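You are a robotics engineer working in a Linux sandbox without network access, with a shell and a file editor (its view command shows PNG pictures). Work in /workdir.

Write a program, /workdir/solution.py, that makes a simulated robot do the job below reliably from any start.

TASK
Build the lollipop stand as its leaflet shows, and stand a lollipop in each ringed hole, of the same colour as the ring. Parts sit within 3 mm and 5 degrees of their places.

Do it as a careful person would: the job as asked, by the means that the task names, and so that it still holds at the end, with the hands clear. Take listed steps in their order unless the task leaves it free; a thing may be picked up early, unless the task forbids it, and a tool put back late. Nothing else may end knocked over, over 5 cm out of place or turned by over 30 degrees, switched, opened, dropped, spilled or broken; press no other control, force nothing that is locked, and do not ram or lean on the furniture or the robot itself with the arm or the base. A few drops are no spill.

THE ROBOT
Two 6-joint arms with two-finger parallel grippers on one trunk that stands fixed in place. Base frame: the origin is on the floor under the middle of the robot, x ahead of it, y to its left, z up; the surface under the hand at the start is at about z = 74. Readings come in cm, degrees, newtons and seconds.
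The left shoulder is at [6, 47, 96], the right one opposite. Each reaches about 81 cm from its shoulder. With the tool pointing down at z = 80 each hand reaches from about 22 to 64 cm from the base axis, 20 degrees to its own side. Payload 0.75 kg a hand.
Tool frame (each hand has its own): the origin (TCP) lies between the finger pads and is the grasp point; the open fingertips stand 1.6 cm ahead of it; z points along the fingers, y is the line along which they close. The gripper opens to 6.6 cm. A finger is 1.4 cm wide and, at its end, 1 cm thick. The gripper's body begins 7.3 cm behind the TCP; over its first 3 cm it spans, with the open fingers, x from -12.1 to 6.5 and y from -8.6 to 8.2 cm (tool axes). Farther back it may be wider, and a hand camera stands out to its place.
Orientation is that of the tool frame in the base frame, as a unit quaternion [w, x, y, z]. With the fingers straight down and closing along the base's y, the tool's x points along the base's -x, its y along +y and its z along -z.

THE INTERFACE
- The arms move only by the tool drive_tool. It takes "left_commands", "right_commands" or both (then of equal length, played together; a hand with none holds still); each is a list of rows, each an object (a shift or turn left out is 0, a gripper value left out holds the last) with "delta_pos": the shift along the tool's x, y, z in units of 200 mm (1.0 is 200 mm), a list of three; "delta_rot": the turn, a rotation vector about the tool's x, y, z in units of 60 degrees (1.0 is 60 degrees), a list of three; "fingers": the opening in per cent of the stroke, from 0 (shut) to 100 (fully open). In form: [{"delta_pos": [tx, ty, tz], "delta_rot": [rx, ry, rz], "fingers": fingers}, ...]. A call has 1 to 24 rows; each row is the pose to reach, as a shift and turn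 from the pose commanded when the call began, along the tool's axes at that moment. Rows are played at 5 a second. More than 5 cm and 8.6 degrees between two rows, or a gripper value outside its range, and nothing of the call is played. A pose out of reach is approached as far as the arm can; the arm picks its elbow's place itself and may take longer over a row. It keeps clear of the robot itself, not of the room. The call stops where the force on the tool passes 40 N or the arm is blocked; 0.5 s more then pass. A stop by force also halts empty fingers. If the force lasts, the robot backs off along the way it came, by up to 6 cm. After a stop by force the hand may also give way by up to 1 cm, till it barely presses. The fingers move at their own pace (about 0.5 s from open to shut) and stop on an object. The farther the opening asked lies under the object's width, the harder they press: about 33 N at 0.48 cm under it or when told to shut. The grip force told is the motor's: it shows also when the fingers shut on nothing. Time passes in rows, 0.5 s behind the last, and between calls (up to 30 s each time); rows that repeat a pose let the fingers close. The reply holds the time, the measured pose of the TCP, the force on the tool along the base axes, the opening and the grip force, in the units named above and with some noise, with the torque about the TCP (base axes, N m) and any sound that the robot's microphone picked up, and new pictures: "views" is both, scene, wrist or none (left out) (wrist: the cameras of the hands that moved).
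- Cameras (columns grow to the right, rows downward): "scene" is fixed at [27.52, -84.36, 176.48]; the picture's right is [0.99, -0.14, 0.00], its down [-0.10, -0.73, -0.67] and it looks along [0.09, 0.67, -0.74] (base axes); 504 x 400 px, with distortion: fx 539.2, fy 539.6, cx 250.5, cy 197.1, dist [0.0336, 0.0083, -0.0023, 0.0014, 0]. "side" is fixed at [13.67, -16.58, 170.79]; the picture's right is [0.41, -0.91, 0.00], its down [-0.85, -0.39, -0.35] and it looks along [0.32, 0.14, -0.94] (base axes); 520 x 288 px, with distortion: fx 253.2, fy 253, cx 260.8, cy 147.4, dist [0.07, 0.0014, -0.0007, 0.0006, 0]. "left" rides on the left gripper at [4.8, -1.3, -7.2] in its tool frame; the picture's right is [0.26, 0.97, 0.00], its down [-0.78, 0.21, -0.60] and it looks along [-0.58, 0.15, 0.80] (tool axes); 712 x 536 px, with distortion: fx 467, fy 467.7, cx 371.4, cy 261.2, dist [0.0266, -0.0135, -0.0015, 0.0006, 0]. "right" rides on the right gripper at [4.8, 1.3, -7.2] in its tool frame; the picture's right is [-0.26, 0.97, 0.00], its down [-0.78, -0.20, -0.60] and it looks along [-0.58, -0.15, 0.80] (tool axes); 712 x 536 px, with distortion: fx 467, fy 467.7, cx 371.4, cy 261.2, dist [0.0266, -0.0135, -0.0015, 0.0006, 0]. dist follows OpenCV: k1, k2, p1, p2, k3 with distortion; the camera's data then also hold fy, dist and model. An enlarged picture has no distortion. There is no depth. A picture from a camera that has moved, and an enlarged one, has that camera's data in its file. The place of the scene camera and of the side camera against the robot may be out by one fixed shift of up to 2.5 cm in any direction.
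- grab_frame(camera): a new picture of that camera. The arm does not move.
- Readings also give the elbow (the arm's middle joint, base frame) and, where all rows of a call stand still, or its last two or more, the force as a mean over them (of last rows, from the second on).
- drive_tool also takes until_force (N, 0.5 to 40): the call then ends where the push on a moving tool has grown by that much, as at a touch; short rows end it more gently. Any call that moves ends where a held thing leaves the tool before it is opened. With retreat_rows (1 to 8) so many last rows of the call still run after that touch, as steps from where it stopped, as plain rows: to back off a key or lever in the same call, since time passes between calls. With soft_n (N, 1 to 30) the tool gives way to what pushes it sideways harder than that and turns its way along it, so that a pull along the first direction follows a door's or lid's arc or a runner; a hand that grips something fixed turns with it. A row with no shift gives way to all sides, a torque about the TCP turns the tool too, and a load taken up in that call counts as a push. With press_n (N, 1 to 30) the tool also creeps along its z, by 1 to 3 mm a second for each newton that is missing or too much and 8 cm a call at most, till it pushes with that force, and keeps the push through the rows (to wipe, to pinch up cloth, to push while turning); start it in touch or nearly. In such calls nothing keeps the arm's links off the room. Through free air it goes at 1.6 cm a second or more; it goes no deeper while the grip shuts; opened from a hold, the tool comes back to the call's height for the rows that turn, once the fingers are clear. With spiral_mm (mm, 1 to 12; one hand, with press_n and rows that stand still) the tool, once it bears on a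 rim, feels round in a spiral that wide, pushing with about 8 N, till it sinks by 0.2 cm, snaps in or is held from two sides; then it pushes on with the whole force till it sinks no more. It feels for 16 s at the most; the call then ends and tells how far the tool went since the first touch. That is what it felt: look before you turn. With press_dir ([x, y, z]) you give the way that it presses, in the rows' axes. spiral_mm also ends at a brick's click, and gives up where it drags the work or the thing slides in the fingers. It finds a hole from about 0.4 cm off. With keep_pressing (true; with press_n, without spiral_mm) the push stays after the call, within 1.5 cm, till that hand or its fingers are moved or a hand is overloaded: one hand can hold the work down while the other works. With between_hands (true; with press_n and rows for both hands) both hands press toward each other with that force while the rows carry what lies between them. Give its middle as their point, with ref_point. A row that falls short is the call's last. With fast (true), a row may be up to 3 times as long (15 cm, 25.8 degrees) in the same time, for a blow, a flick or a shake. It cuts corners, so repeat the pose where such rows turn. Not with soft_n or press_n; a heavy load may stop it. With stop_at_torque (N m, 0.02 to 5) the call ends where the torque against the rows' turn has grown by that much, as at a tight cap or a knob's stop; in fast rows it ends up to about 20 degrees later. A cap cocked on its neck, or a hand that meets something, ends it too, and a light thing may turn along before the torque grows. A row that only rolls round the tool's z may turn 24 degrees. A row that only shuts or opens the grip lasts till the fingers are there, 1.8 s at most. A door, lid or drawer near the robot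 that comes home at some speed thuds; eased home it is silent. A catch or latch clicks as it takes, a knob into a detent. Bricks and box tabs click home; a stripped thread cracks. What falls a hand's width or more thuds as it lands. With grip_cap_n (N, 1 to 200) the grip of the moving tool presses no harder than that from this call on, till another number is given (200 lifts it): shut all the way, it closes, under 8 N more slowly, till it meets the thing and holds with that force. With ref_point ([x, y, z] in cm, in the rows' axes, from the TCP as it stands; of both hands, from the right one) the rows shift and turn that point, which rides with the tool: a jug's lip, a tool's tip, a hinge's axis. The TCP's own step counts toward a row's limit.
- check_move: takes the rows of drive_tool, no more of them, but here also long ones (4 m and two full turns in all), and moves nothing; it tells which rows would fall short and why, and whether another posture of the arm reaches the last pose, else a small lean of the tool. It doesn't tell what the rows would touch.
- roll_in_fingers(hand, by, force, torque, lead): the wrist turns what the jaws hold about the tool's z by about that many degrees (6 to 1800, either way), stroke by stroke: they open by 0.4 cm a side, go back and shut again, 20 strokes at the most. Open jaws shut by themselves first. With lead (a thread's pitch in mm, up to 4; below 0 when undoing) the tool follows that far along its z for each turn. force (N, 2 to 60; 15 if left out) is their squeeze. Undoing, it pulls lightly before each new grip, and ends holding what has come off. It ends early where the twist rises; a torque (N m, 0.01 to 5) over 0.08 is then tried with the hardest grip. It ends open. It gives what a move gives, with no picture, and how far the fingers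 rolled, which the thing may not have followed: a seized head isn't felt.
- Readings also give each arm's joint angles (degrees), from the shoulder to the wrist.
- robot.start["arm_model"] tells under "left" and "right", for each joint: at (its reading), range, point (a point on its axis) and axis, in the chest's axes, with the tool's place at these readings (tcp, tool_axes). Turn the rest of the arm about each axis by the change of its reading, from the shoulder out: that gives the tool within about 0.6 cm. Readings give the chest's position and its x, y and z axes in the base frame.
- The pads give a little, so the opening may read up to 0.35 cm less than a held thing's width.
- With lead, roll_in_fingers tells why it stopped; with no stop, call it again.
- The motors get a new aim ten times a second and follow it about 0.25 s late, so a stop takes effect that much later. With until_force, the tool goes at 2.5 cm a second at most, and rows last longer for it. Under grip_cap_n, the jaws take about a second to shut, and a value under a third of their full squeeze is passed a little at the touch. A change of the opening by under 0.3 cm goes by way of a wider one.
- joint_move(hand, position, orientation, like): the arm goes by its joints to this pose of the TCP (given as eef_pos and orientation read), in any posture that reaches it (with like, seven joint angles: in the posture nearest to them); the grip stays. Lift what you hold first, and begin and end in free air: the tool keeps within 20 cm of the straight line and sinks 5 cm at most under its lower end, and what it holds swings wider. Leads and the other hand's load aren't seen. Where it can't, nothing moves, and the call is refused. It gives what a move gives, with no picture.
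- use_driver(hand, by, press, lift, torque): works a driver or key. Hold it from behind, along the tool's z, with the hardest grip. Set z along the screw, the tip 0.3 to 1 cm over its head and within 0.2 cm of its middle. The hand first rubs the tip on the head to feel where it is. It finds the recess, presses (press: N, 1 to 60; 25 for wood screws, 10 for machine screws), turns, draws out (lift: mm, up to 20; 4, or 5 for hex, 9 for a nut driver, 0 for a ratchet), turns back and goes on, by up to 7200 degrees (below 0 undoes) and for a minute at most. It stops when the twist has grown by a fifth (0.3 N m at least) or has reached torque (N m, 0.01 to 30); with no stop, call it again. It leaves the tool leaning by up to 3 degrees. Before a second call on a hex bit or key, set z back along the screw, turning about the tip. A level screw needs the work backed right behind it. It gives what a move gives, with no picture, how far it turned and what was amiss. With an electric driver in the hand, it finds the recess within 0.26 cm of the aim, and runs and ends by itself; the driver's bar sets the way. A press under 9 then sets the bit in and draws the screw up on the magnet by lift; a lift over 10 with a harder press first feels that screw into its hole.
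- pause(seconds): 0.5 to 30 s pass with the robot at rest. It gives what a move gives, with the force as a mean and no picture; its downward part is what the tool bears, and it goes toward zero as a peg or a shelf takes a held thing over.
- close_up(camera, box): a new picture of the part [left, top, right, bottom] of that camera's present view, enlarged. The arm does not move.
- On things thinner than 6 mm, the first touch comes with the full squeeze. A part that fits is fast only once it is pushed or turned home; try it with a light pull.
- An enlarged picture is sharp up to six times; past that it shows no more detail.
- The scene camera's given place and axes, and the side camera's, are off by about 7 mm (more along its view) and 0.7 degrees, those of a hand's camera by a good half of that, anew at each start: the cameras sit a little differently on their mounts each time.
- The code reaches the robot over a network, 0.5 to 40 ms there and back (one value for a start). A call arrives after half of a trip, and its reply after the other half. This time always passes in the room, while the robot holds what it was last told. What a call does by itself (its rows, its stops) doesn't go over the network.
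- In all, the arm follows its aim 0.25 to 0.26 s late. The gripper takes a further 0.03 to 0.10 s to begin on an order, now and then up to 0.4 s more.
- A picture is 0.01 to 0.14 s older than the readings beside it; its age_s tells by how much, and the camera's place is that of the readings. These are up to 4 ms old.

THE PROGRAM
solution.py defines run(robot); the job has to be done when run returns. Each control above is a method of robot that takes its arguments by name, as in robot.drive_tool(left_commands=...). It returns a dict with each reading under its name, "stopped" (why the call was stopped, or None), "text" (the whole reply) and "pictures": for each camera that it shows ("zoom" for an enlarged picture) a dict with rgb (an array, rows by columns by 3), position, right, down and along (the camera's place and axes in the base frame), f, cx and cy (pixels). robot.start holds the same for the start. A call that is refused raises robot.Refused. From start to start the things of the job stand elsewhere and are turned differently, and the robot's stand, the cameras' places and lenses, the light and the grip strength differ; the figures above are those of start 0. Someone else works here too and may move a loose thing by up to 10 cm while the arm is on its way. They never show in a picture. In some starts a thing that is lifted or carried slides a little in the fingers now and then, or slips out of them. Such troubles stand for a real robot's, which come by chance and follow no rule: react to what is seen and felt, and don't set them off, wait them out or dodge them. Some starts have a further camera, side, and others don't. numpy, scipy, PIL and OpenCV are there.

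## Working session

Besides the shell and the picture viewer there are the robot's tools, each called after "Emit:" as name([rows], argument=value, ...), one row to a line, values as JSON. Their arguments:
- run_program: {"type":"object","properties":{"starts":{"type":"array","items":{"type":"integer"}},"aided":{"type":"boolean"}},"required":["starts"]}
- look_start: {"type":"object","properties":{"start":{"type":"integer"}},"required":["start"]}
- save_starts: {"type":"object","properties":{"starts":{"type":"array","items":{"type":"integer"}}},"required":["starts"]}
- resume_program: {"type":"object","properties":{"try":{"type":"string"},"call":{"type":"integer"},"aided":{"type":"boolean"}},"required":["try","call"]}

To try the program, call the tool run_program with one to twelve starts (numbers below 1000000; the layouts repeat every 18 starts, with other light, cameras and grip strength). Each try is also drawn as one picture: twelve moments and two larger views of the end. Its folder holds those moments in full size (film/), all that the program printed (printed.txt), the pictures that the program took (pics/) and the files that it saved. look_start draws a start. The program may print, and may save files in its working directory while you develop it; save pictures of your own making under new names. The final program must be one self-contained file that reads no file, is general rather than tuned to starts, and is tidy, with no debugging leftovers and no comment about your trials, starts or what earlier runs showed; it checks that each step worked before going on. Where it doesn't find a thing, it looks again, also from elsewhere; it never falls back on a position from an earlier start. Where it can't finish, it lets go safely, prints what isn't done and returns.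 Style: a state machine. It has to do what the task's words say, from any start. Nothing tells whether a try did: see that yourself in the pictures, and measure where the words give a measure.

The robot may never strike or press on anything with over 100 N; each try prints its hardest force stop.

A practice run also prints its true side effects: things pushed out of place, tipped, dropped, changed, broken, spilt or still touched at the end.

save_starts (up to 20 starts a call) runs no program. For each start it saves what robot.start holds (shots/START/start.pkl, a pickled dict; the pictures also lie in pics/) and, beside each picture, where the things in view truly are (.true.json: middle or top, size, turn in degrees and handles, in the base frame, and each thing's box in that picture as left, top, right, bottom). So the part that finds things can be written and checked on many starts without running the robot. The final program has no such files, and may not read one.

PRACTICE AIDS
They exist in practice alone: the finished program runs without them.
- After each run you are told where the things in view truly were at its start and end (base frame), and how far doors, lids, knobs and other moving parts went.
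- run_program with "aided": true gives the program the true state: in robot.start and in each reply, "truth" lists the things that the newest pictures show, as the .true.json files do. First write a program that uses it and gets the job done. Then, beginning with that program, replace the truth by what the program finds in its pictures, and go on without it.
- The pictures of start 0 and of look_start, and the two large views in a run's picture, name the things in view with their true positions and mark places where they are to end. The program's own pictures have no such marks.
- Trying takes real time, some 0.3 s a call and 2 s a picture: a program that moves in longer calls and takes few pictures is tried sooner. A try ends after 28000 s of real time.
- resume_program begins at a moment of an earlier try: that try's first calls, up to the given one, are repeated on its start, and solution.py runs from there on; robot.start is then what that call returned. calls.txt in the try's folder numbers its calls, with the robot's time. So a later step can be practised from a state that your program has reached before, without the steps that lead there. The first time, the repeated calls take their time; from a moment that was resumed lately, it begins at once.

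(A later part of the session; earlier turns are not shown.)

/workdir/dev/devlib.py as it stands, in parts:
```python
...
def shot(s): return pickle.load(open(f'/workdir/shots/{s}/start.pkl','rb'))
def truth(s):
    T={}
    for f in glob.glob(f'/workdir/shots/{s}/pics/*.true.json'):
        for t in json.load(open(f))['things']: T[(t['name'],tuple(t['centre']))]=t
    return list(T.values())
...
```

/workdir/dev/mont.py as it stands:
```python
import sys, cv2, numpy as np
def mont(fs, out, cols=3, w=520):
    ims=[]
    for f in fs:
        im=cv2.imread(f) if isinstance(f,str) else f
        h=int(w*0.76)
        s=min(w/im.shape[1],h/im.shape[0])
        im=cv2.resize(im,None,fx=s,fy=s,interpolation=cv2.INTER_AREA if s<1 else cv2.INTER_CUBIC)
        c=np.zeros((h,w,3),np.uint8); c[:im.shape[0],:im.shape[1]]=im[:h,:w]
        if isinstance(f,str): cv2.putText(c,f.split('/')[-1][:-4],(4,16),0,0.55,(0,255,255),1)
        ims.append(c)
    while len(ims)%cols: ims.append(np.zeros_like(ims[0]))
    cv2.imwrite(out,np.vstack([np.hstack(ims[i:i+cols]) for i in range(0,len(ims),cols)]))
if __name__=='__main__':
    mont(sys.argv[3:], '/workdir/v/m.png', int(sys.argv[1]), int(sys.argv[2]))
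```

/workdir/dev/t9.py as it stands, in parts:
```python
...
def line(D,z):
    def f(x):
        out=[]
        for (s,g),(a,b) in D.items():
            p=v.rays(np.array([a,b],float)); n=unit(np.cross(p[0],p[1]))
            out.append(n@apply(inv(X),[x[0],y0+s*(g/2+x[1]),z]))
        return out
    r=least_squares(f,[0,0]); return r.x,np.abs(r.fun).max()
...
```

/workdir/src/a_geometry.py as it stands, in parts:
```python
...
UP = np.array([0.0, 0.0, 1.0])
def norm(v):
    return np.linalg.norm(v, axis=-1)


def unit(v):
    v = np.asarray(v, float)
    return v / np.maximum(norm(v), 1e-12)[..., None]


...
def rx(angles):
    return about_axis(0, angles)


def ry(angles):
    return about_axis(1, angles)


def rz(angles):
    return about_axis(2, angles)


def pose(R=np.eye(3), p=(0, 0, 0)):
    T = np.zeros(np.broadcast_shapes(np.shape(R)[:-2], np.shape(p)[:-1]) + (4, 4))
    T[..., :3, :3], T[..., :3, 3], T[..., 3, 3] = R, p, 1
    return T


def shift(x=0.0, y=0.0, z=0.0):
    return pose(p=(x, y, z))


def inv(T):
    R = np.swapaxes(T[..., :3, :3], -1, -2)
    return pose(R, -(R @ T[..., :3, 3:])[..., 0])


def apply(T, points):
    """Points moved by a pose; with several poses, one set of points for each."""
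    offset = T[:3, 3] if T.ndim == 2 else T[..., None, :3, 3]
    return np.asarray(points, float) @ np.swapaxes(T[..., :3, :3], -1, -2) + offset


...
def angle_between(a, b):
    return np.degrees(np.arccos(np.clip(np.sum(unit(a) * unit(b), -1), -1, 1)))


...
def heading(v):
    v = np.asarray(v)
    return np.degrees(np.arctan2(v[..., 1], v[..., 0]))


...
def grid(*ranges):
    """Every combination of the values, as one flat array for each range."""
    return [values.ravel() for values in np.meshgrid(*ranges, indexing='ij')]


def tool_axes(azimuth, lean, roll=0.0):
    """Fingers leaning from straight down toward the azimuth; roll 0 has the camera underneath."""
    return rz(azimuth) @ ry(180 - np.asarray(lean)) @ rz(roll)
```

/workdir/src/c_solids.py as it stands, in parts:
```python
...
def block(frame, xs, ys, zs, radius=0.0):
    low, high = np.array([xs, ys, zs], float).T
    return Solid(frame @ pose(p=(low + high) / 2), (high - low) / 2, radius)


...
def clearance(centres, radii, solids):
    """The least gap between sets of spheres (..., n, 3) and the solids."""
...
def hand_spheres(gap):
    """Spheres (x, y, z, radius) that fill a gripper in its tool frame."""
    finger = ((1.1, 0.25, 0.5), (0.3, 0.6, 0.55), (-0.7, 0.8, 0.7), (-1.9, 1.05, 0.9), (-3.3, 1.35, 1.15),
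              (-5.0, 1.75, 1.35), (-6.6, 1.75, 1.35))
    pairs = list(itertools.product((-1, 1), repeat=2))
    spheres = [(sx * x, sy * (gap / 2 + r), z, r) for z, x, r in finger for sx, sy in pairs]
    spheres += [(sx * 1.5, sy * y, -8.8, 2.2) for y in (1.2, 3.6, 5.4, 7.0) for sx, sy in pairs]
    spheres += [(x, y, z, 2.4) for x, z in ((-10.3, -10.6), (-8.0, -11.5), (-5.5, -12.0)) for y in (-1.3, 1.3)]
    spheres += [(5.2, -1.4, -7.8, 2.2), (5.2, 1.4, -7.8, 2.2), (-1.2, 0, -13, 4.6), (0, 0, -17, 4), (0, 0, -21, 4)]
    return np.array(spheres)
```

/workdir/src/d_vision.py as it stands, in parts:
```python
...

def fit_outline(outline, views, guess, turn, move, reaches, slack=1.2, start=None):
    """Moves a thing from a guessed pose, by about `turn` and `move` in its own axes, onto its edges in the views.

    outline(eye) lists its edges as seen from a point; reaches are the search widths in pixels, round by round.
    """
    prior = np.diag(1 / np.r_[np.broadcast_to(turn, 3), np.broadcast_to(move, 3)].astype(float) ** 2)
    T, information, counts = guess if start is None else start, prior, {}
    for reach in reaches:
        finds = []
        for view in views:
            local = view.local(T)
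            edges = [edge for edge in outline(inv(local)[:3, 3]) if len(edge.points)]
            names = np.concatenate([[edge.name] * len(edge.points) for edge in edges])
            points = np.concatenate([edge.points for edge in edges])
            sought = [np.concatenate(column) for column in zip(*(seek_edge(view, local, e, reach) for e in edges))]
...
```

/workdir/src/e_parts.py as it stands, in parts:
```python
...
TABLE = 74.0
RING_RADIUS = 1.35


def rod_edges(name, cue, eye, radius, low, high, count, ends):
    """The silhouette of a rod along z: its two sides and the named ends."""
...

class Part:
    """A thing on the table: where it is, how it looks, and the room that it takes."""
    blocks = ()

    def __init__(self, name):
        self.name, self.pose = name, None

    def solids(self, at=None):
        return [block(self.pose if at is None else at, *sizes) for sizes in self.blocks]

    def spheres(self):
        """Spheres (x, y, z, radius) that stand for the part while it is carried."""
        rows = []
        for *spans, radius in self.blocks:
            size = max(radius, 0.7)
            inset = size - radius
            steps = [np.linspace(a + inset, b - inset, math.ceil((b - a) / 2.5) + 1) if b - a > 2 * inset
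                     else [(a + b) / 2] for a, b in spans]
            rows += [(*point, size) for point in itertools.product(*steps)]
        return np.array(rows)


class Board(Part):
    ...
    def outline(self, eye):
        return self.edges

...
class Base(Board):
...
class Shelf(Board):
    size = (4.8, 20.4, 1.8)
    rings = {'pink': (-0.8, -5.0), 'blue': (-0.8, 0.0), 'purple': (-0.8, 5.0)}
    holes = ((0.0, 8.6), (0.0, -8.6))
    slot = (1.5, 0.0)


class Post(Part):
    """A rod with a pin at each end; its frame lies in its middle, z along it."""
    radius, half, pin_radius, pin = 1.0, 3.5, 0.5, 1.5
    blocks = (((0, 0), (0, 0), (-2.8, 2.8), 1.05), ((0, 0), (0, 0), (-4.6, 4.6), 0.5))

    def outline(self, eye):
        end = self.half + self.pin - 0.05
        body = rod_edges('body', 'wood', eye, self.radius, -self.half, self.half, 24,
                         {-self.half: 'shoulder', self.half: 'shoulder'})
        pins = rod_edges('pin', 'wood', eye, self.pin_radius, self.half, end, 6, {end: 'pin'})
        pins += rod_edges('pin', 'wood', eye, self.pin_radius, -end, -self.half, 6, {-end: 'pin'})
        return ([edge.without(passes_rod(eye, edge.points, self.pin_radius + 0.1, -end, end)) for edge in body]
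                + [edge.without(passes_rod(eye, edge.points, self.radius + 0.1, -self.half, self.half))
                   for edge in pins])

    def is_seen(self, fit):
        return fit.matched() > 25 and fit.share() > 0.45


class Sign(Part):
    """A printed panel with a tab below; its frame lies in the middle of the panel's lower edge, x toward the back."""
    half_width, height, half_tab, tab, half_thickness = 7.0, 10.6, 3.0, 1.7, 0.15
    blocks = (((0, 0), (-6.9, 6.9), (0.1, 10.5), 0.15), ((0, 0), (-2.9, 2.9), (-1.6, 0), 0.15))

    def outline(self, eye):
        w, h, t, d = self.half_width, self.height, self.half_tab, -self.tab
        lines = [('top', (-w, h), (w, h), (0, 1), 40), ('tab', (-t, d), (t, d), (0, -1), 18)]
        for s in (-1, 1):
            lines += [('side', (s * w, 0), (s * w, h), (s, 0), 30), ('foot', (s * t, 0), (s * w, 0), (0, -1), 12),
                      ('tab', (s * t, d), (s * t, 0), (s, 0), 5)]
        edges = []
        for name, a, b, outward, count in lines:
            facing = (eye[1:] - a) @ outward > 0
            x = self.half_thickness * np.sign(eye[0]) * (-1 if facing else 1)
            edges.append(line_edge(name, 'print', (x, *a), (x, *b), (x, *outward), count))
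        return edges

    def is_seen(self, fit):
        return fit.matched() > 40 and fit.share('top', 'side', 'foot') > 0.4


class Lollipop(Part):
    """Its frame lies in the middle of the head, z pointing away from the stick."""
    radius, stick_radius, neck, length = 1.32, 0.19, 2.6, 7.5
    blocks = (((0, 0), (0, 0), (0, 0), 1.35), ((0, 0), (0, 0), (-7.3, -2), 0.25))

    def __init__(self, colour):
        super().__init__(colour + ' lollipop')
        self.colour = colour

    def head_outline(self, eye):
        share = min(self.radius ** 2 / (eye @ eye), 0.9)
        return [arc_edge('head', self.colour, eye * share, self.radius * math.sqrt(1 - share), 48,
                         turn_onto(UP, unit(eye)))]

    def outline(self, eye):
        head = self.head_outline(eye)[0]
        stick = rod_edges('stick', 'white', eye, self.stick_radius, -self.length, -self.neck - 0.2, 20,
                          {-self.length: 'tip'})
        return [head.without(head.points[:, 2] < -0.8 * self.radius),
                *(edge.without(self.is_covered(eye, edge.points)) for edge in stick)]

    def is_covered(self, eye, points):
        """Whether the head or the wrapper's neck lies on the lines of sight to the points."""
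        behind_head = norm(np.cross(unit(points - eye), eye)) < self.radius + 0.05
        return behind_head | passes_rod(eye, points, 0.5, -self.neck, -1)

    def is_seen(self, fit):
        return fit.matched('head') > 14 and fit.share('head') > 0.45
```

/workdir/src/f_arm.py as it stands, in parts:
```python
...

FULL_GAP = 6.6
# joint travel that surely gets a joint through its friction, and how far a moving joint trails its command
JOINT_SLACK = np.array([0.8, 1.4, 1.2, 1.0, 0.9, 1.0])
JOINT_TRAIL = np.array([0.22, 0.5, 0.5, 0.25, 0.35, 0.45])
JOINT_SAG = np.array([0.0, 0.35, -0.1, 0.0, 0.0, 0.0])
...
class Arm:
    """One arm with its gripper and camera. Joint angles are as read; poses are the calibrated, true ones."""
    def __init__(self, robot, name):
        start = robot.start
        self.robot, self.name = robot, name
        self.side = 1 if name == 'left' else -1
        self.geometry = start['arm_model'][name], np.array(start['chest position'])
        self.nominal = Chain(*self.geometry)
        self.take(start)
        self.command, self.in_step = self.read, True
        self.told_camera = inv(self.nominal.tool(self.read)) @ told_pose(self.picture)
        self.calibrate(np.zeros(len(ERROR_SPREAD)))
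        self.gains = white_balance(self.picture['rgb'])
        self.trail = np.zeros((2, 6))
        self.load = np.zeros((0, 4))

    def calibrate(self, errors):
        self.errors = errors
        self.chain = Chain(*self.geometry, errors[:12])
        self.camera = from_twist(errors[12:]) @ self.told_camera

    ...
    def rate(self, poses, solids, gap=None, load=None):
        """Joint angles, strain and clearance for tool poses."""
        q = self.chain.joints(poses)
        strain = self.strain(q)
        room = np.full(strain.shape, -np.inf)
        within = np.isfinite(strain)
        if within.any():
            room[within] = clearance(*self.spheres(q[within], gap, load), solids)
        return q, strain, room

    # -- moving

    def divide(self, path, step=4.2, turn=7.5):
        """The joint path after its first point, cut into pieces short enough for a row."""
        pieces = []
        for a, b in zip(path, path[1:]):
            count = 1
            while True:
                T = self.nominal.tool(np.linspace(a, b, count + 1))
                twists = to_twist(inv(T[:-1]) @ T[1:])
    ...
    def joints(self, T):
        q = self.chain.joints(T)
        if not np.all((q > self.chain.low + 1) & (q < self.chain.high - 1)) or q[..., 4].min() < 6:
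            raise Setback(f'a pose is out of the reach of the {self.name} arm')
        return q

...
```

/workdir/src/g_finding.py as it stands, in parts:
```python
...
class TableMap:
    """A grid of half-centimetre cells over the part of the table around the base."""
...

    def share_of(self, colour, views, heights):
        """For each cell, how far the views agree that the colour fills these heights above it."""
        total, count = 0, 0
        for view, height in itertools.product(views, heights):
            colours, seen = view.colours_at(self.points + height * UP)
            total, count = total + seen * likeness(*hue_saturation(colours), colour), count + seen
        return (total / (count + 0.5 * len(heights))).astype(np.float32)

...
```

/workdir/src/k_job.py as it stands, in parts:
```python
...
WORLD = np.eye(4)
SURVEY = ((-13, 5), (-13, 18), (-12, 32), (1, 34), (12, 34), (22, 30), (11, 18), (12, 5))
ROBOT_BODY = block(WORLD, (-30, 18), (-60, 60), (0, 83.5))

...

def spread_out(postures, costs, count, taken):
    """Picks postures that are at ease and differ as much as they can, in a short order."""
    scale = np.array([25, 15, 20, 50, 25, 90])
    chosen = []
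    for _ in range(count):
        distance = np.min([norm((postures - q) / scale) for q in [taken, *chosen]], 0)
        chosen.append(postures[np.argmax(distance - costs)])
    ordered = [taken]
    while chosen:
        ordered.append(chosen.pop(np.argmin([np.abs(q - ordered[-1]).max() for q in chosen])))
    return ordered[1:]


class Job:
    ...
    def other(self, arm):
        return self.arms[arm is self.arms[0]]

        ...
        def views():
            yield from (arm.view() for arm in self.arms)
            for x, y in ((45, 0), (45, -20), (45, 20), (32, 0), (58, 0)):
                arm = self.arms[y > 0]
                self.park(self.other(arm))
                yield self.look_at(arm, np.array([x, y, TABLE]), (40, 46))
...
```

```bash
cd /workdir && python3 - <<'E'
p='src/e_parts.py'; s=open(p).read()
s=s.replace('''RING_RADIUS = 1.35
''','''RING_RADIUS = 1.35
PAD = 0.65  # how far the middle of the finger pads lies ahead of the tool's origin
SPINS = pose(rz(np.arange(0, 360, 7.5)))
''')
s=s.replace('''class Part:
    """A thing on the table: where it is, how it looks, and the room that it takes."""
    blocks = ()

    def __init__(self, name):
        self.name, self.pose = name, None
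''','''def pitch(direction):
    """How far a direction in the tool frame is turned from the fingers toward the side that the camera looks at."""
    return np.degrees(np.arctan2(-direction[..., 0], direction[..., 2]))


def near(value, best, low, high):
    """A cost that is 0 at the best value, 1 at the limits and infinite beyond them."""
    share = np.where(value < best, (best - value) / (best - low), (value - best) / (high - best))
    return np.where(share <= 1, share ** 2, np.inf)


class Part:
    """A thing on the table: where it is, how it looks, the room that it takes and how it is held.

    `turns` leave it the same, `depth` is how far it goes into its seat, `resting` is how it lies on a level.
    """
    blocks, grip_points, turns, resting = (), (), np.eye(4)[None], None
    width, depth = 0.0, 0.0

    def __init__(self, name):
        self.name, self.pose = name, None
        self.opening = min(self.width + 1.7, 6.6)

    def can_hold(self, closing):
        """Whether fingers can hold it that close along this line, given in its frame."""
        return np.abs(closing[..., 0]) > 0.998

    def grips(self, at):
        """Its poses in the tool frame for all the ways to take it with a level closing line."""
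        level_axis = at[:3, np.argmin(np.abs(at[2, :2]))]
        R = tool_axes(*grid(heading(level_axis) + np.arange(0, 360, 10), np.arange(-42, 76, 3), [180]))
        R = np.swapaxes(R, 1, 2) @ at[:3, :3]
        R = R[self.can_hold(R[:, 1])]
        return np.concatenate([pose(R, PAD * UP - R @ point) for point in np.array(self.grip_points)])
''')
s=s.replace('''    slot = (1.5, 0.0)
''','''    slot = (1.5, 0.0)
    width, depth, resting = 4.8, 1.5, shift(z=1.8)
    grip_points = [(0, y, -0.55) for y in (0, -2.5, 2.5, -5, 5)]

    def grip_cost(self, held):
        return near(pitch(-held[:, :3, 2]), 25, -10, 50) + (norm(held[:, :3, 3]) / 3.5) ** 2
''')
s=s.replace('''    blocks = (((0, 0), (0, 0), (-2.8, 2.8), 1.05), ((0, 0), (0, 0), (-4.6, 4.6), 0.5))
''','''    blocks = (((0, 0), (0, 0), (-2.8, 2.8), 1.05), ((0, 0), (0, 0), (-4.6, 4.6), 0.5))
    width, depth, resting = 2.0, 1.5, pose(ry(90), UP)
    grip_points = ((0, 0, 2.0), (0, 0, -2.0))
    turns = np.concatenate([SPINS, SPINS @ pose(rx(180))])

    def can_hold(self, closing):
        return np.abs(closing[..., 2]) < 0.06

    def grip_cost(self, held):
        slant = pitch(held[:, :3, 3] - PAD * UP)
        return np.minimum(near(slant, 0, -8, 12), near(slant, 53, 44, 68))
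''')
s=s.replace('''((0, 0), (-2.9, 2.9), (-1.6, 0), 0.15))
''','''((0, 0), (-2.9, 2.9), (-1.6, 0), 0.15))
    width, depth = 0.3, 1.7
    grip_points = [(0, y, 8.6) for y in (0, -2.5, 2.5, -5, 5)]

    def grip_cost(self, held):
        return near(pitch(held[:, :3, 3] - self.camera), 34, 8, 60) + (apply(inv(held), [PAD * UP])[:, 0, 1] / 5) ** 2
'''.replace('self.camera','(5, 0, -7)'))
s=s.replace('''((0, 0), (0, 0), (-7.3, -2), 0.25))
''','''((0, 0), (0, 0), (-7.3, -2), 0.25))
    width, depth, resting = 2.64, 1.7, pose(ry(-81.3), 1.32 * UP)
    grip_points, turns = ((0, 0, 0),), SPINS
''')
s=s.replace('''    def head_outline(self''','''    def can_hold(self, closing):
        return np.abs(closing[..., 2]) < 0.65

    def grip_cost(self, held):
        return near(pitch(-held[:, :3, 2]), 57, 52, 72) + near(held[:, 1, 2], 0, -0.52, 0.52)

    def head_outline(self''')
open(p,'w').write(s)

p='src/f_arm.py'; s=open(p).read()
s=s.replace('''    # -- moving
''','''    def access(self, poses, solids, gap):
        """The cost of using tool poses, coming along the fingers and going straight up; infinite where it can't."""
        costs = np.zeros(poses.shape[:-2])
        for weight, back, up in ((1, 0, 0), (0.3, APPROACH, 0), (0.3, 0, LIFT), (0.1, APPROACH / 2, 0)):
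            left = np.isfinite(costs)
            _, strain, room = self.rate(shift(z=up) @ poses[left] @ shift(z=-back), solids, gap, NO_LOAD)
            costs[left] += weight * np.where(room > 0.1, strain + 2 * np.clip(1 - room, 0, 1) ** 2, np.inf)
        return costs

    def cheapest(self, poses, costs, solids, gap):
        """The least sum of the given cost and that of access, and the index of the pose that has it."""
        bounds = (costs + self.strain(self.chain.joints(poses))).ravel()
        order, best = np.argsort(bounds), (np.inf, 0)
        for first in range(0, min(len(order), 6000), 150):
            batch = order[first:first + 150]
            if not bounds[batch[0]] < best[0]:
                break
            sums = costs.ravel()[batch] + self.access(poses.reshape(-1, 4, 4)[batch], solids, gap)
            best = min(best, (sums.min(), batch[np.argmin(sums)]))
        return best[0], np.unravel_index(best[1], costs.shape)

    # -- moving
''')
s=s.replace('''FULL_GAP = 6.6
''','''FULL_GAP = 6.6
APPROACH, LIFT = 5.0, 4.0
NO_LOAD = np.zeros((0, 4))
''').replace("self.load = np.zeros((0, 4))","self.load = NO_LOAD")
open(p,'w').write(s)

p='src/c_solids.py'; s=open(p).read()
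s=s.replace('-8.8, 2.2)','-8.8, 2.7)').replace('(x, y, z, 2.4)','(x, y, z, 2.9)').replace('-7.8, 2.2)','-7.8, 2.7)')
open(p,'w').write(s)

p='src/d_vision.py'; s=open(p).read()
s=s.replace('''def fit_outline(outline, views, guess, turn, move, reaches, slack=1.2, start=None):
    """Moves a thing from a guessed pose, by about `turn` and `move` in its own axes, onto its edges in the views.

    outline(eye) lists its edges as seen from a point; reaches are the search widths in pixels, round by round.
    """
    prior = np.diag(1 / np.r_[np.broadcast_to(turn, 3), np.broadcast_to(move, 3)].astype(float) ** 2)
''','''def fit_outline(outline, views, guess, turn, move, reaches, slack=1.2, start=None, about=None):
    """Moves a thing from a guessed pose onto its edges in the views.

    outline(eye) lists its edges as seen from a point; reaches are the search widths in pixels, round by round.
    It may be out by `turn` and `move` in the frame `about`, or else in its own.
    """
    X = np.eye(4) if about is None else inv(about) @ guess
    lever = np.radians(np.cross(X[:3, 3], X[:3, :3].T).T)
    prior = np.block([[X[:3, :3], np.zeros((3, 3))], [lever, X[:3, :3]]])
    prior /= np.r_[np.broadcast_to(turn, 3), np.broadcast_to(move, 3)][:, None]
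    prior = prior.T @ prior
''')
open(p,'w').write(s)
E
cat > src/h_plan.py <<'E'


# ---------------------------------------------------------------- planning

WORLD = np.eye(4)
ROBOT_BODY = block(WORLD, (-30, 18), (-60, 60), (0, 83.5))
DETOUR = 5.0  # the cost of laying a part down on the way


def table_top(height):
    return block(WORLD, (10, 120), (-100, 100), (0, TABLE + height))


@dataclass(eq=False)
class Seat:
    """A place on a board, the parts that may go there, and the one that is there."""
    name: str
    board: Board
    place: np.ndarray
    takers: list
    part: Part = None


@dataclass
class Move:
    """An arm takes a part, held at a pose in its tool, to a goal: into a seat or, without one, onto the table."""
    cost: float
    arm: Arm = None
    part: Part = None
    held: np.ndarray = None
    goal: np.ndarray = None
    seat: Seat = None

    def __lt__(self, other):
        return self.cost < other.cost


class Bench:
    """What is known of the things on the table, and the choice of the next move."""

    def __init__(self, arms):
        self.arms = arms
        self.base, self.shelf, self.sign = base, shelf, sign = Base('base'), Shelf('shelf'), Sign('sign')
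        self.posts = [Post('post'), Post('post')]
        lollipops = {colour: Lollipop(colour) for colour in (*shelf.rings, *base.rings, 'brown')}
        self.lollipops = list(lollipops.values())
        self.parts = [base, shelf, sign, *self.posts, *self.lollipops]
        self.steps = [
            [Seat('post', base, shift(*xy, Post.half), self.posts) for xy in base.holes],
            [Seat('shelf', base, shift(base.holes[0][0], 0, 2 * Post.half + shelf.size[2]), [shelf])],
            [Seat('sign', shelf, shift(*shelf.slot), [sign])],
            *([Seat(lollipops[colour].name, board, shift(*xy, Lollipop.length - Lollipop.depth), [lollipops[colour]])
               for colour, xy in board.rings.items()] for board in (shelf, base))]
        self.seats = [seat for step in self.steps for seat in step]
        self.table, self.clutter, self.marked = None, [], None

    def is_loose(self, part):
        return part is not self.base and all(seat.part is not part for seat in self.seats)

    def home(self, seat):
        """Where a seat's part is to be, also while the shelf is not yet up."""
        if self.is_loose(seat.board):
            return self.home(self.steps[1][0]) @ seat.place
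        return seat.board.pose @ seat.place

    def solids(self, *without, filled=()):
        """All that is in the way, but for some parts, and as if some more seats were filled."""
        coming = [seat for seat in filled if seat.part is None]
        gone = [*without, *(part for seat in coming for part in seat.takers if self.is_loose(part))]
        solids = [ROBOT_BODY, table_top(-0.4), *self.clutter]
        solids += [s for part in self.parts if part.pose is not None and part not in gone for s in part.solids()]
        return solids + [s for seat in coming for s in seat.takers[0].solids(self.home(seat))]

    def takes(self, arm, part, solids, for_seat):
        """The ways in which an arm can take a part where it is, and their costs."""
        helds = part.grips(part.pose)
        costs = part.grip_cost(helds) if for_seat else (angle_between(helds[:, 2, :3] @ part.pose[:3, :3].T, -UP) / 40) ** 2
        helds, costs = helds[np.isfinite(costs)], costs[np.isfinite(costs)]
        costs = costs + arm.access(part.pose @ inv(helds), solids + part.solids(), part.opening)
        return helds[np.isfinite(costs)], costs[np.isfinite(costs)]

    def setting(self, arm, part, helds, costs, seat, solids):
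        """The best of these ways to hold a part, for bringing it into its seat."""
        if not len(helds):
            return Move(np.inf)
        goals = self.home(seat) @ part.turns
        cost, (i, j) = arm.cheapest(goals @ inv(helds)[:, None], costs[:, None] + np.zeros(len(goals)),
                                    solids + part.solids(goals[0]), part.opening)
        return Move(cost, arm, part, helds[i], goals[j], seat)

    def direct(self, part, seat, solids):
        return min(self.setting(arm, part, *self.takes(arm, part, solids, True), seat, solids) for arm in self.arms)

    def spots(self, part):
        """Poses in which a part could lie on bare table, with room around it."""
        points = self.table.points[6:-6:5, 6:-6:5].reshape(-1, 1, 3)
        spots = (pose(rz(np.arange(0, 360, 20)), points) @ part.resting).reshape(-1, 4, 4)
        spheres = part.spheres()
        centres = apply(spots, spheres[:, :3])
        others = self.solids(part)[2:] + [self.marked]
        room = clearance(centres, spheres[:, 3], others)
        good = (room > 1.5) & self.table.covers(centres, 2).all(1)
        return spots[good], np.clip(4 - room[good], 0, 4) ** 2 / 8

    def onward(self, part, seat, spots, solids):
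        """For each spot, the cost of taking a part from there into its seat."""
        rest = shift(z=TABLE) @ part.resting
        helds = part.grips(rest)
        costs = part.grip_cost(helds) + np.where(is_above_table(rest @ inv(helds), part.opening), 0, np.inf)
        best = np.full(len(spots), np.inf)
        for arm in self.arms:
            moves = sorted(self.setting(arm, part, helds[[i]], costs[[i]], seat, solids)
                           for i in np.argsort(costs)[:12] if costs[i] < np.inf)
            for move in moves[:3]:
                if move.cost < np.inf:
                    best = np.minimum(best, move.cost + arm.access(spots @ inv(move.held), solids, part.opening))
        return best

    def laying(self, arm, part, helds, costs, spots, spot_costs):
        """The best of these ways to hold a part, for laying it down on one of the spots."""
        tools = shift(z=TABLE) @ part.resting @ part.turns @ inv(helds)[:, None]
        tilts = np.abs(tools[..., 2, 1]) + (tools[..., 2, 2] > -0.3)
        turns = np.argmin(tilts, 1)
        rows = np.arange(len(helds))
        costs = np.where((tilts[rows, turns] < 0.1) & is_above_table(tools[rows, turns], part.opening), costs, np.inf)
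        rows = np.argsort(costs)[:80]
        if not len(rows) or not len(spots):
            return Move(np.inf)
        goals = spots[:, None] @ part.turns[turns[rows]]
        cost, (i, j) = arm.cheapest(goals @ inv(helds[rows]), spot_costs[:, None] + costs[rows],
                                    self.solids(part), part.opening)
        return Move(cost + DETOUR, arm, part, helds[rows[j]], goals[i, j])

    def staged(self, part, seat, filled=()):
        """A move that lays a part where it can be taken well for its seat, once some more seats are filled."""
        if part.resting is None:
            return Move(np.inf)
        spots, costs = self.spots(part)
        costs = costs + self.onward(part, seat, spots, self.solids(part, filled=filled))
        spots, costs = spots[np.isfinite(costs)], costs[np.isfinite(costs)]
        return min(self.laying(arm, part, *self.takes(arm, part, self.solids(part), False), spots, costs)
                   for arm in self.arms)


def is_above_table(tools, gap):
    spheres = hand_spheres(gap)
    return np.min(apply(tools, spheres[:, :3])[..., 2] - spheres[:, 3], -1) > TABLE - 0.3
E
python3 - <<'E'
p='/workdir/src/g_finding.py'; s=open(p).read()
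s=s.replace('''    def share_of(self''','''    def covers(self, points, margin=0.0):
        xy = apply(inv(self.frame), points)[..., :2]
        return np.all((xy > margin) & (xy < np.array(self.points.shape[1::-1]) / 2 - margin), -1)

    def share_of(self''')
open(p,'w').write(s)
p='/workdir/src/k_job.py'; s=open(p).read()
a=s.index("WORLD = "); b=s.index("SURVEY =");  s=s[:a]+s[b:]
a=s.index("ROBOT_BODY = "); b=s.index("def spread_out");  s=s[:a]+'\n\n'+s[b:]
open(p,'w').write(s)
E
cd dev && cat > world.py <<'E'
from devlib import *
class Fake:
    def __init__(s,n): s.start=shot(n)
def true_bench(n):
    T=truth(n); R=Fake(n); arms=[Arm(R,'right'),Arm(R,'left')]; b=Bench(arms)
    by={t['name']:t for t in T}
    b.base.pose=pose(rz(by['stand base']['yaw']+90),by['stand base']['centre'][:2]+[76.6])
    t=by['stand shelf']; b.shelf.pose=pose(rz(t['yaw']+90),t['centre'][:2]+[75.8])
    t=by['lollipop sign']; b.sign.pose=pose(rz(t['yaw']+90)@ry(2),t['centre'])@shift(z=-4.45)
    for p,t in zip(b.posts,[t for t in T if t['name']=='stand post']): p.pose=pose(p=t['centre'])
    for L in b.lollipops:
        t=by.get(L.name)
        if t: L.pose=pose(rz(t['yaw']+90)@ry(-t['tilt']),t['centre'])@shift(z=3.1)
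        else: print('no truth for',L.name)
    b.table=TableMap(b.base.pose); B=b.base.pose
    def blk(t,h): return block(pose(rz(t['yaw']),t['centre'][:2]+[74]),(-t['size'][0]/2,t['size'][0]/2),(-t['size'][1]/2,t['size'][1]/2),(0,h))
    b.clutter=[blk(by['parts holder'],2.05),blk(by['lollipop holder'],2.05),block(B,(-11,11),(36,60),(-2.6,1.9)),block(B@pose(ry(25),(16.5,0,-2.6)),(0,30),(-21.5,21.5),(0,31))]
    b.marked=block(B,(-13,13),(-70,-34),(-2.6,-2.6))
    return b
def say(m):
    if not m.cost<np.inf: return '-'
    P=m.part.pose@inv(m.held); Q=m.goal@inv(m.held)
    f=lambda T:'az%4.0f ln%3.0f'%(heading(-T[:3,1])-90 if 0 else heading(np.cross(UP,T[:3,1])),np.degrees(np.arcsin(np.clip(T[:3,2]@unit(np.cross(UP,T[:3,1])),-1,1))))
    return '%s %.1f [%s > %s]%s'%(m.arm.name[0],m.cost,f(P),f(Q),'' if m.seat else ' to %s h%.0f'%(m.goal[:2,3].round(),heading(-m.goal[:3,2])))
E
cat > t23.py <<'E'
from world import *
for n in map(int,sys.argv[1:]):
    b=true_bench(n); print('==',n,b.base.pose[:2,3]); done=[]
    for step in b.steps:
        for seat in step:
            part=seat.takers[step.index(seat) if len(seat.takers)>1 else 0]; t0=time.time()
            m=b.direct(part,seat,b.solids(part,filled=done)); t1=time.time()
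            s=b.staged(part,seat,done) if m.cost>4 else Move(np.inf)
            print('  %-16s'%seat.name,part.pose[:2,3].round(),say(m),'|',say(s),'%.1f %.1fs'%(t1-t0,time.time()-t1))
        done+=step
E
python3 t23.py 0 4 10
```

```text
Traceback (most recent call last):
  File "/workdir/dev/t23.py", line 3, in <module>
    b=true_bench(n); print('==',n,b.base.pose[:2,3]); done=[]
  File "/workdir/dev/world.py", line 17, in true_bench
    b.clutter=[blk(by['parts holder'],2.05),blk(by['lollipop holder'],2.05),block(B,(-11,11),(36,60),(-2.6,1.9)),block(B@pose(ry(25),(16.5,0,-2.6)),(0,30),(-21.5,21.5),(0,31))]
                   ~~^^^^^^^^^^^^^^^^
KeyError: 'parts holder'
```

```bash
cd /workdir/dev && ls ../shots | tr '\n' ' '; python3 - <<'E'
from devlib import *
for n in range(18):
    T=truth(n); names=[t['name'] for t in T]
    print(n,[x for x in ['parts holder','lollipop holder','stand shelf','lollipop sign']+[c+' lollipop' for c in 'red orange yellow green blue purple pink brown'.split()] if x not in names],names.count('stand post'),[ (t['centre'][:2],t['size'],t['yaw']) for t in T if t['name']=='lollipop holder'])
E
python3 - <<'E'
p='/workdir/dev/world.py'; s=open(p).read()
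s=s.replace("    b.clutter=","""    if 'parts holder' not in by:
        t=by['lollipop sign']; by['parts holder']=dict(centre=list(np.array(t['centre'])+rz(t['yaw']+90)@[-4.7,0,0]),size=[15,14,2],yaw=t['yaw'])
    if 'lollipop holder' not in by: by['lollipop holder']=dict(centre=list(B[:3,3]+[0,21.5,0]),size=[11.2,24,2],yaw=-90)
    b.clutter=""")
open(p,'w').write(s)
E
python3 t23.py 0 4 10
```

```text
0 1 10 11 12 13 14 15 16 17 2 3 4 5 6 7 8 9 0 ['parts holder'] 2 [([46.8, 18.0], [11.2, 24.0, 2.0], -90.0)]
1 [] 2 [([46.8, 23.0], [11.2, 24.0, 2.0], -90.0)]
2 ['parts holder'] 2 [([46.8, 13.0], [11.2, 24.0, 2.0], -90.0)]
3 [] 2 [([41.8, 18.0], [11.2, 24.0, 2.0], -90.0)]
4 [] 2 [([41.8, 18.0], [11.2, 24.0, 2.0], -90.0)]
5 ['parts holder'] 2 [([46.8, 23.0], [11.2, 24.0, 2.0], -90.0)]
6 ['parts holder'] 2 [([46.8, 23.0], [11.2, 24.0, 2.0], -90.0)]
7 [] 2 [([46.8, 23.0], [11.2, 24.0, 2.0], -90.0)]
8 [] 2 [([46.8, 13.0], [11.2, 24.0, 2.0], -90.0)]
9 [] 2 [([41.8, 23.0], [11.2, 24.0, 2.0], -90.0)]
10 [] 2 [([51.8, 18.0], [11.2, 24.0, 2.0], -90.0)]
11 ['parts holder'] 2 [([46.8, 13.0], [11.2, 24.0, 2.0], -90.0)]
12 [] 2 [([46.8, 23.0], [11.2, 24.0, 2.0], -90.0)]
13 ['parts holder'] 2 [([46.8, 13.0], [11.2, 24.0, 2.0], -90.0)]
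14 [] 2 [([46.8, 13.0], [11.2, 24.0, 2.0], -90.0)]
15 [] 2 [([46.8, 13.0], [11.2, 24.0, 2.0], -90.0)]
16 ['parts holder'] 2 [([46.8, 13.0], [11.2, 24.0, 2.0], -90.0)]
17 [] 2 [([41.4, 12.0], [11.2, 24.0, 2.0], -90.0)]
== 0 [46.8 -3.5]
  post             [ 49. -21.] r 0.2 [az -30 ln 54 > az  22 ln 54] | - 0.3 0.0s
  post             [ 50. -28.] r 0.2 [az  80 ln 54 > az  -3 ln 54] | - 0.4 0.0s
  shelf            [ 37. -27.] r 0.5 [az 104 ln 30 > az  90 ln 30] | - 0.1 0.0s
  sign             [ 59. -24.] r 0.4 [az  97 ln 48 > az  90 ln 48] | - 0.1 0.0s
  pink lollipop    [65. 32.] l 1.4 [az 151 ln-18 > az -12 ln 62] | - 0.1 0.0s
  blue lollipop    [33. 25.] l 1.1 [az 179 ln-24 > az  -7 ln 57] | - 0.1 0.0s
  purple lollipop  [47. 28.] l 1.5 [az-156 ln-24 > az   5 ln 56] | - 0.1 0.0s
  orange lollipop  [32. 14.] - | - 0.0 0.9s
  green lollipop   [52. 34.] - | - 0.0 0.8s
  yellow lollipop  [63. 23.] l 0.3 [az 162 ln-24 > az -15 ln 57] | - 0.1 0.0s
  red lollipop     [40. 29.] - | l 5.6 [az-109 ln-12 > az 120 ln-12] to [34. -2.] h80 0.0 0.9s
== 4 [41.8 -3.5]
  post             [ 36. -22.] r 0.2 [az -60 ln 54 > az  23 ln 54] | - 0.2 0.0s
  post             [ 34. -28.] r 0.1 [az -90 ln  0 > az  97 ln  0] | - 1.4 0.0s
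  shelf            [29. -5.] r 0.5 [az  81 ln 15 > az  90 ln 15] | - 0.1 0.0s
  sign             [ 43. -29.] r 0.2 [az  66 ln 36 > az  90 ln 36] | - 0.1 0.0s
  pink lollipop    [46. 13.] l 1.6 [az  60 ln -3 > az  -7 ln 62] | - 0.0 0.0s
  blue lollipop    [32. 26.] - | l 6.6 [az  55 ln-15 > az 100 ln-15] to [59. 35.] h60 0.0 1.0s
  purple lollipop  [59. 24.] - | l 5.6 [az -51 ln  9 > az 100 ln  9] to [59. 48.] h-80 0.0 1.1s
  orange lollipop  [53.  7.] - | l 6.8 [az-170 ln-27 > az-160 ln-27] to [64. 42.] h60 0.0 1.0s
  green lollipop   [ 55. -15.] - | r 6.1 [az 150 ln-18 > az 110 ln-18] to [ 59. -42.] h80 0.0 1.0s
  yellow lollipop  [32. 21.] l 0.4 [az  61 ln 60 > az -35 ln 59] | - 0.1 0.0s
  red lollipop     [46. 29.] - | l 5.5 [az 108 ln  6 > az  60 ln  6] to [59. 42.] h-80 0.0 1.0s
== 10 [51.8 -3.5]
  post             [ 52. -26.] r 0.9 [az -30 ln 54 > az  67 ln 54] | - 0.2 0.0s
  post             [ 53. -33.] r 0.2 [az 100 ln 54 > az   3 ln 54] | - 0.3 0.0s
  shelf            [ 39. -15.] r 3.0 [az -93 ln 27 > az  90 ln 27] | - 0.1 0.0s
  sign             [ 61. -29.] r 2.1 [az  97 ln 51 > az  90 ln 51] | - 0.1 0.0s
  pink lollipop    [40.  9.] l 3.6 [az-162 ln-15 > az -23 ln 66] | - 0.1 0.0s
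  blue lollipop    [36. 21.] l 0.5 [az-107 ln-21 > az  -6 ln 60] | - 0.1 0.0s
  purple lollipop  [63. 26.] - | l 8.5 [az -80 ln 21 > az  40 ln 21] to [37. 32.] h80 0.0 0.5s
  orange lollipop  [59. 30.] - | - 0.0 0.6s
  green lollipop   [41.  2.] r 0.1 [az-103 ln-24 > az  15 ln 57] | - 0.1 0.0s
  yellow lollipop  [ 60. -13.] - | r 8.6 [az 170 ln-24 > az 120 ln-24] to [ 44. -28.] h-80 0.0 0.6s
  red lollipop     [52. 32.] - | - 0.0 0.6s
```

```bash
cd /workdir/dev && cat > t24.py <<'E'
from world import *
n=int(sys.argv[1]); b=true_bench(n); done=sum(b.steps[:4],[])
for seat in b.steps[4]+b.steps[3]:
    part=seat.takers[0]; rest=shift(z=TABLE)@part.resting; helds=part.grips(rest)
    costs=part.grip_cost(helds)+np.where(is_above_table(rest@inv(helds),part.opening),0,np.inf)
    S=b.solids(part,filled=done if seat in b.steps[4] else sum(b.steps[:3],[]))
    print(seat.name,np.isfinite(costs).sum(),[say(b.setting(a,part,helds,costs,seat,S)).split('[')[0]+say(b.setting(a,part,helds,costs,seat,S)).split('>')[-1] for a in b.arms])
    sp,c=b.spots(part); o=b.onward(part,seat,sp,S); print('   spots',len(sp),np.isfinite(o).sum(),np.unique(sp[np.isfinite(o)][:,:2,3].round(),axis=0)[::12].tolist())
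    print('   takes',[len(b.takes(a,part,b.solids(part),False)[0]) for a in b.arms])
print(pitch(-helds[np.isfinite(costs),:3,2]).round(),costs[np.isfinite(costs)])
E
python3 t24.py 0
```

```text
orange lollipop 46 ['r 0.0  az  15 ln 57]', 'l 0.1  az -30 ln 57]']
   spots 809 319 [[32.0, -28.0], [32.0, 30.0], [34.0, 2.0], [42.0, -22.0], [64.0, -45.0], [67.0, -50.0], [67.0, 48.0]]
   takes [0, 0]
green lollipop 46 ['r 0.0  az  15 ln 57]', 'l 0.0  az -23 ln 57]']
   spots 777 302 [[32.0, -28.0], [32.0, 38.0], [37.0, -12.0], [62.0, 38.0], [64.0, -35.0], [67.0, -40.0], [69.0, -38.0]]
   takes [0, 0]
yellow lollipop 46 ['r 0.0  az  22 ln 57]', 'l 0.0  az -23 ln 57]']
   spots 798 313 [[32.0, -28.0], [32.0, 38.0], [37.0, -12.0], [62.0, 22.0], [64.0, -42.0], [67.0, -52.0], [67.0, 45.0]]
   takes [0, 100]
red lollipop 46 ['r 0.0  az  22 ln 57]', 'l 0.0  az  -0 ln 57]']
   spots 776 305 [[32.0, -28.0], [32.0, 38.0], [34.0, 5.0], [44.0, -32.0], [64.0, -42.0], [67.0, -48.0], [69.0, -48.0]]
   takes [0, 77]
pink lollipop 46 ['r 0.0  az  -0 ln 57]', 'l 0.9  az -12 ln 57]']
   spots 968 343 [[32.0, -28.0], [32.0, 40.0], [37.0, -12.0], [62.0, -35.0], [64.0, -32.0], [67.0, -48.0], [67.0, 40.0]]
   takes [0, 85]
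blue lollipop 46 ['r 0.0  az  -0 ln 57]', 'l 0.2  az  -6 ln 57]']
   spots 771 315 [[32.0, -28.0], [32.0, 35.0], [34.0, 2.0], [59.0, 30.0], [64.0, -40.0], [67.0, -45.0], [69.0, -42.0]]
   takes [0, 104]
purple lollipop 46 ['r 0.1  az  -0 ln 57]', 'l 0.0  az  -0 ln 57]']
   spots 792 325 [[32.0, -28.0], [32.0, 38.0], [34.0, 5.0], [47.0, 28.0], [64.0, -52.0], [64.0, 45.0], [67.0, 40.0], [69.0, 42.0]]
   takes [0, 105]
[53. 56. 59. 62. 65. 68. 71. 54. 57. 60. 63. 66. 69. 72. 54. 57. 60. 63. 66. 69. 54. 57. 60. 63. 66. 69. 54. 57. 60. 63. 66. 69. 54. 57. 60. 63. 66. 69. 72. 53. 56. 59. 62. 65. 68. 71.] [1.55 0.95 0.92 1.01 1.19 1.44 1.77 0.84 0.43 0.46 0.57 0.76 1.04 1.39 0.43 0.11 0.15 0.28 0.48 0.77 0.29 0.   0.05 0.18 0.38 0.67 0.43 0.11 0.15 0.28 0.48 0.77 0.84 0.43 0.46 0.57 0.76 1.04 1.39
 1.55 0.95 0.92 1.01 1.19 1.44 1.77]
```

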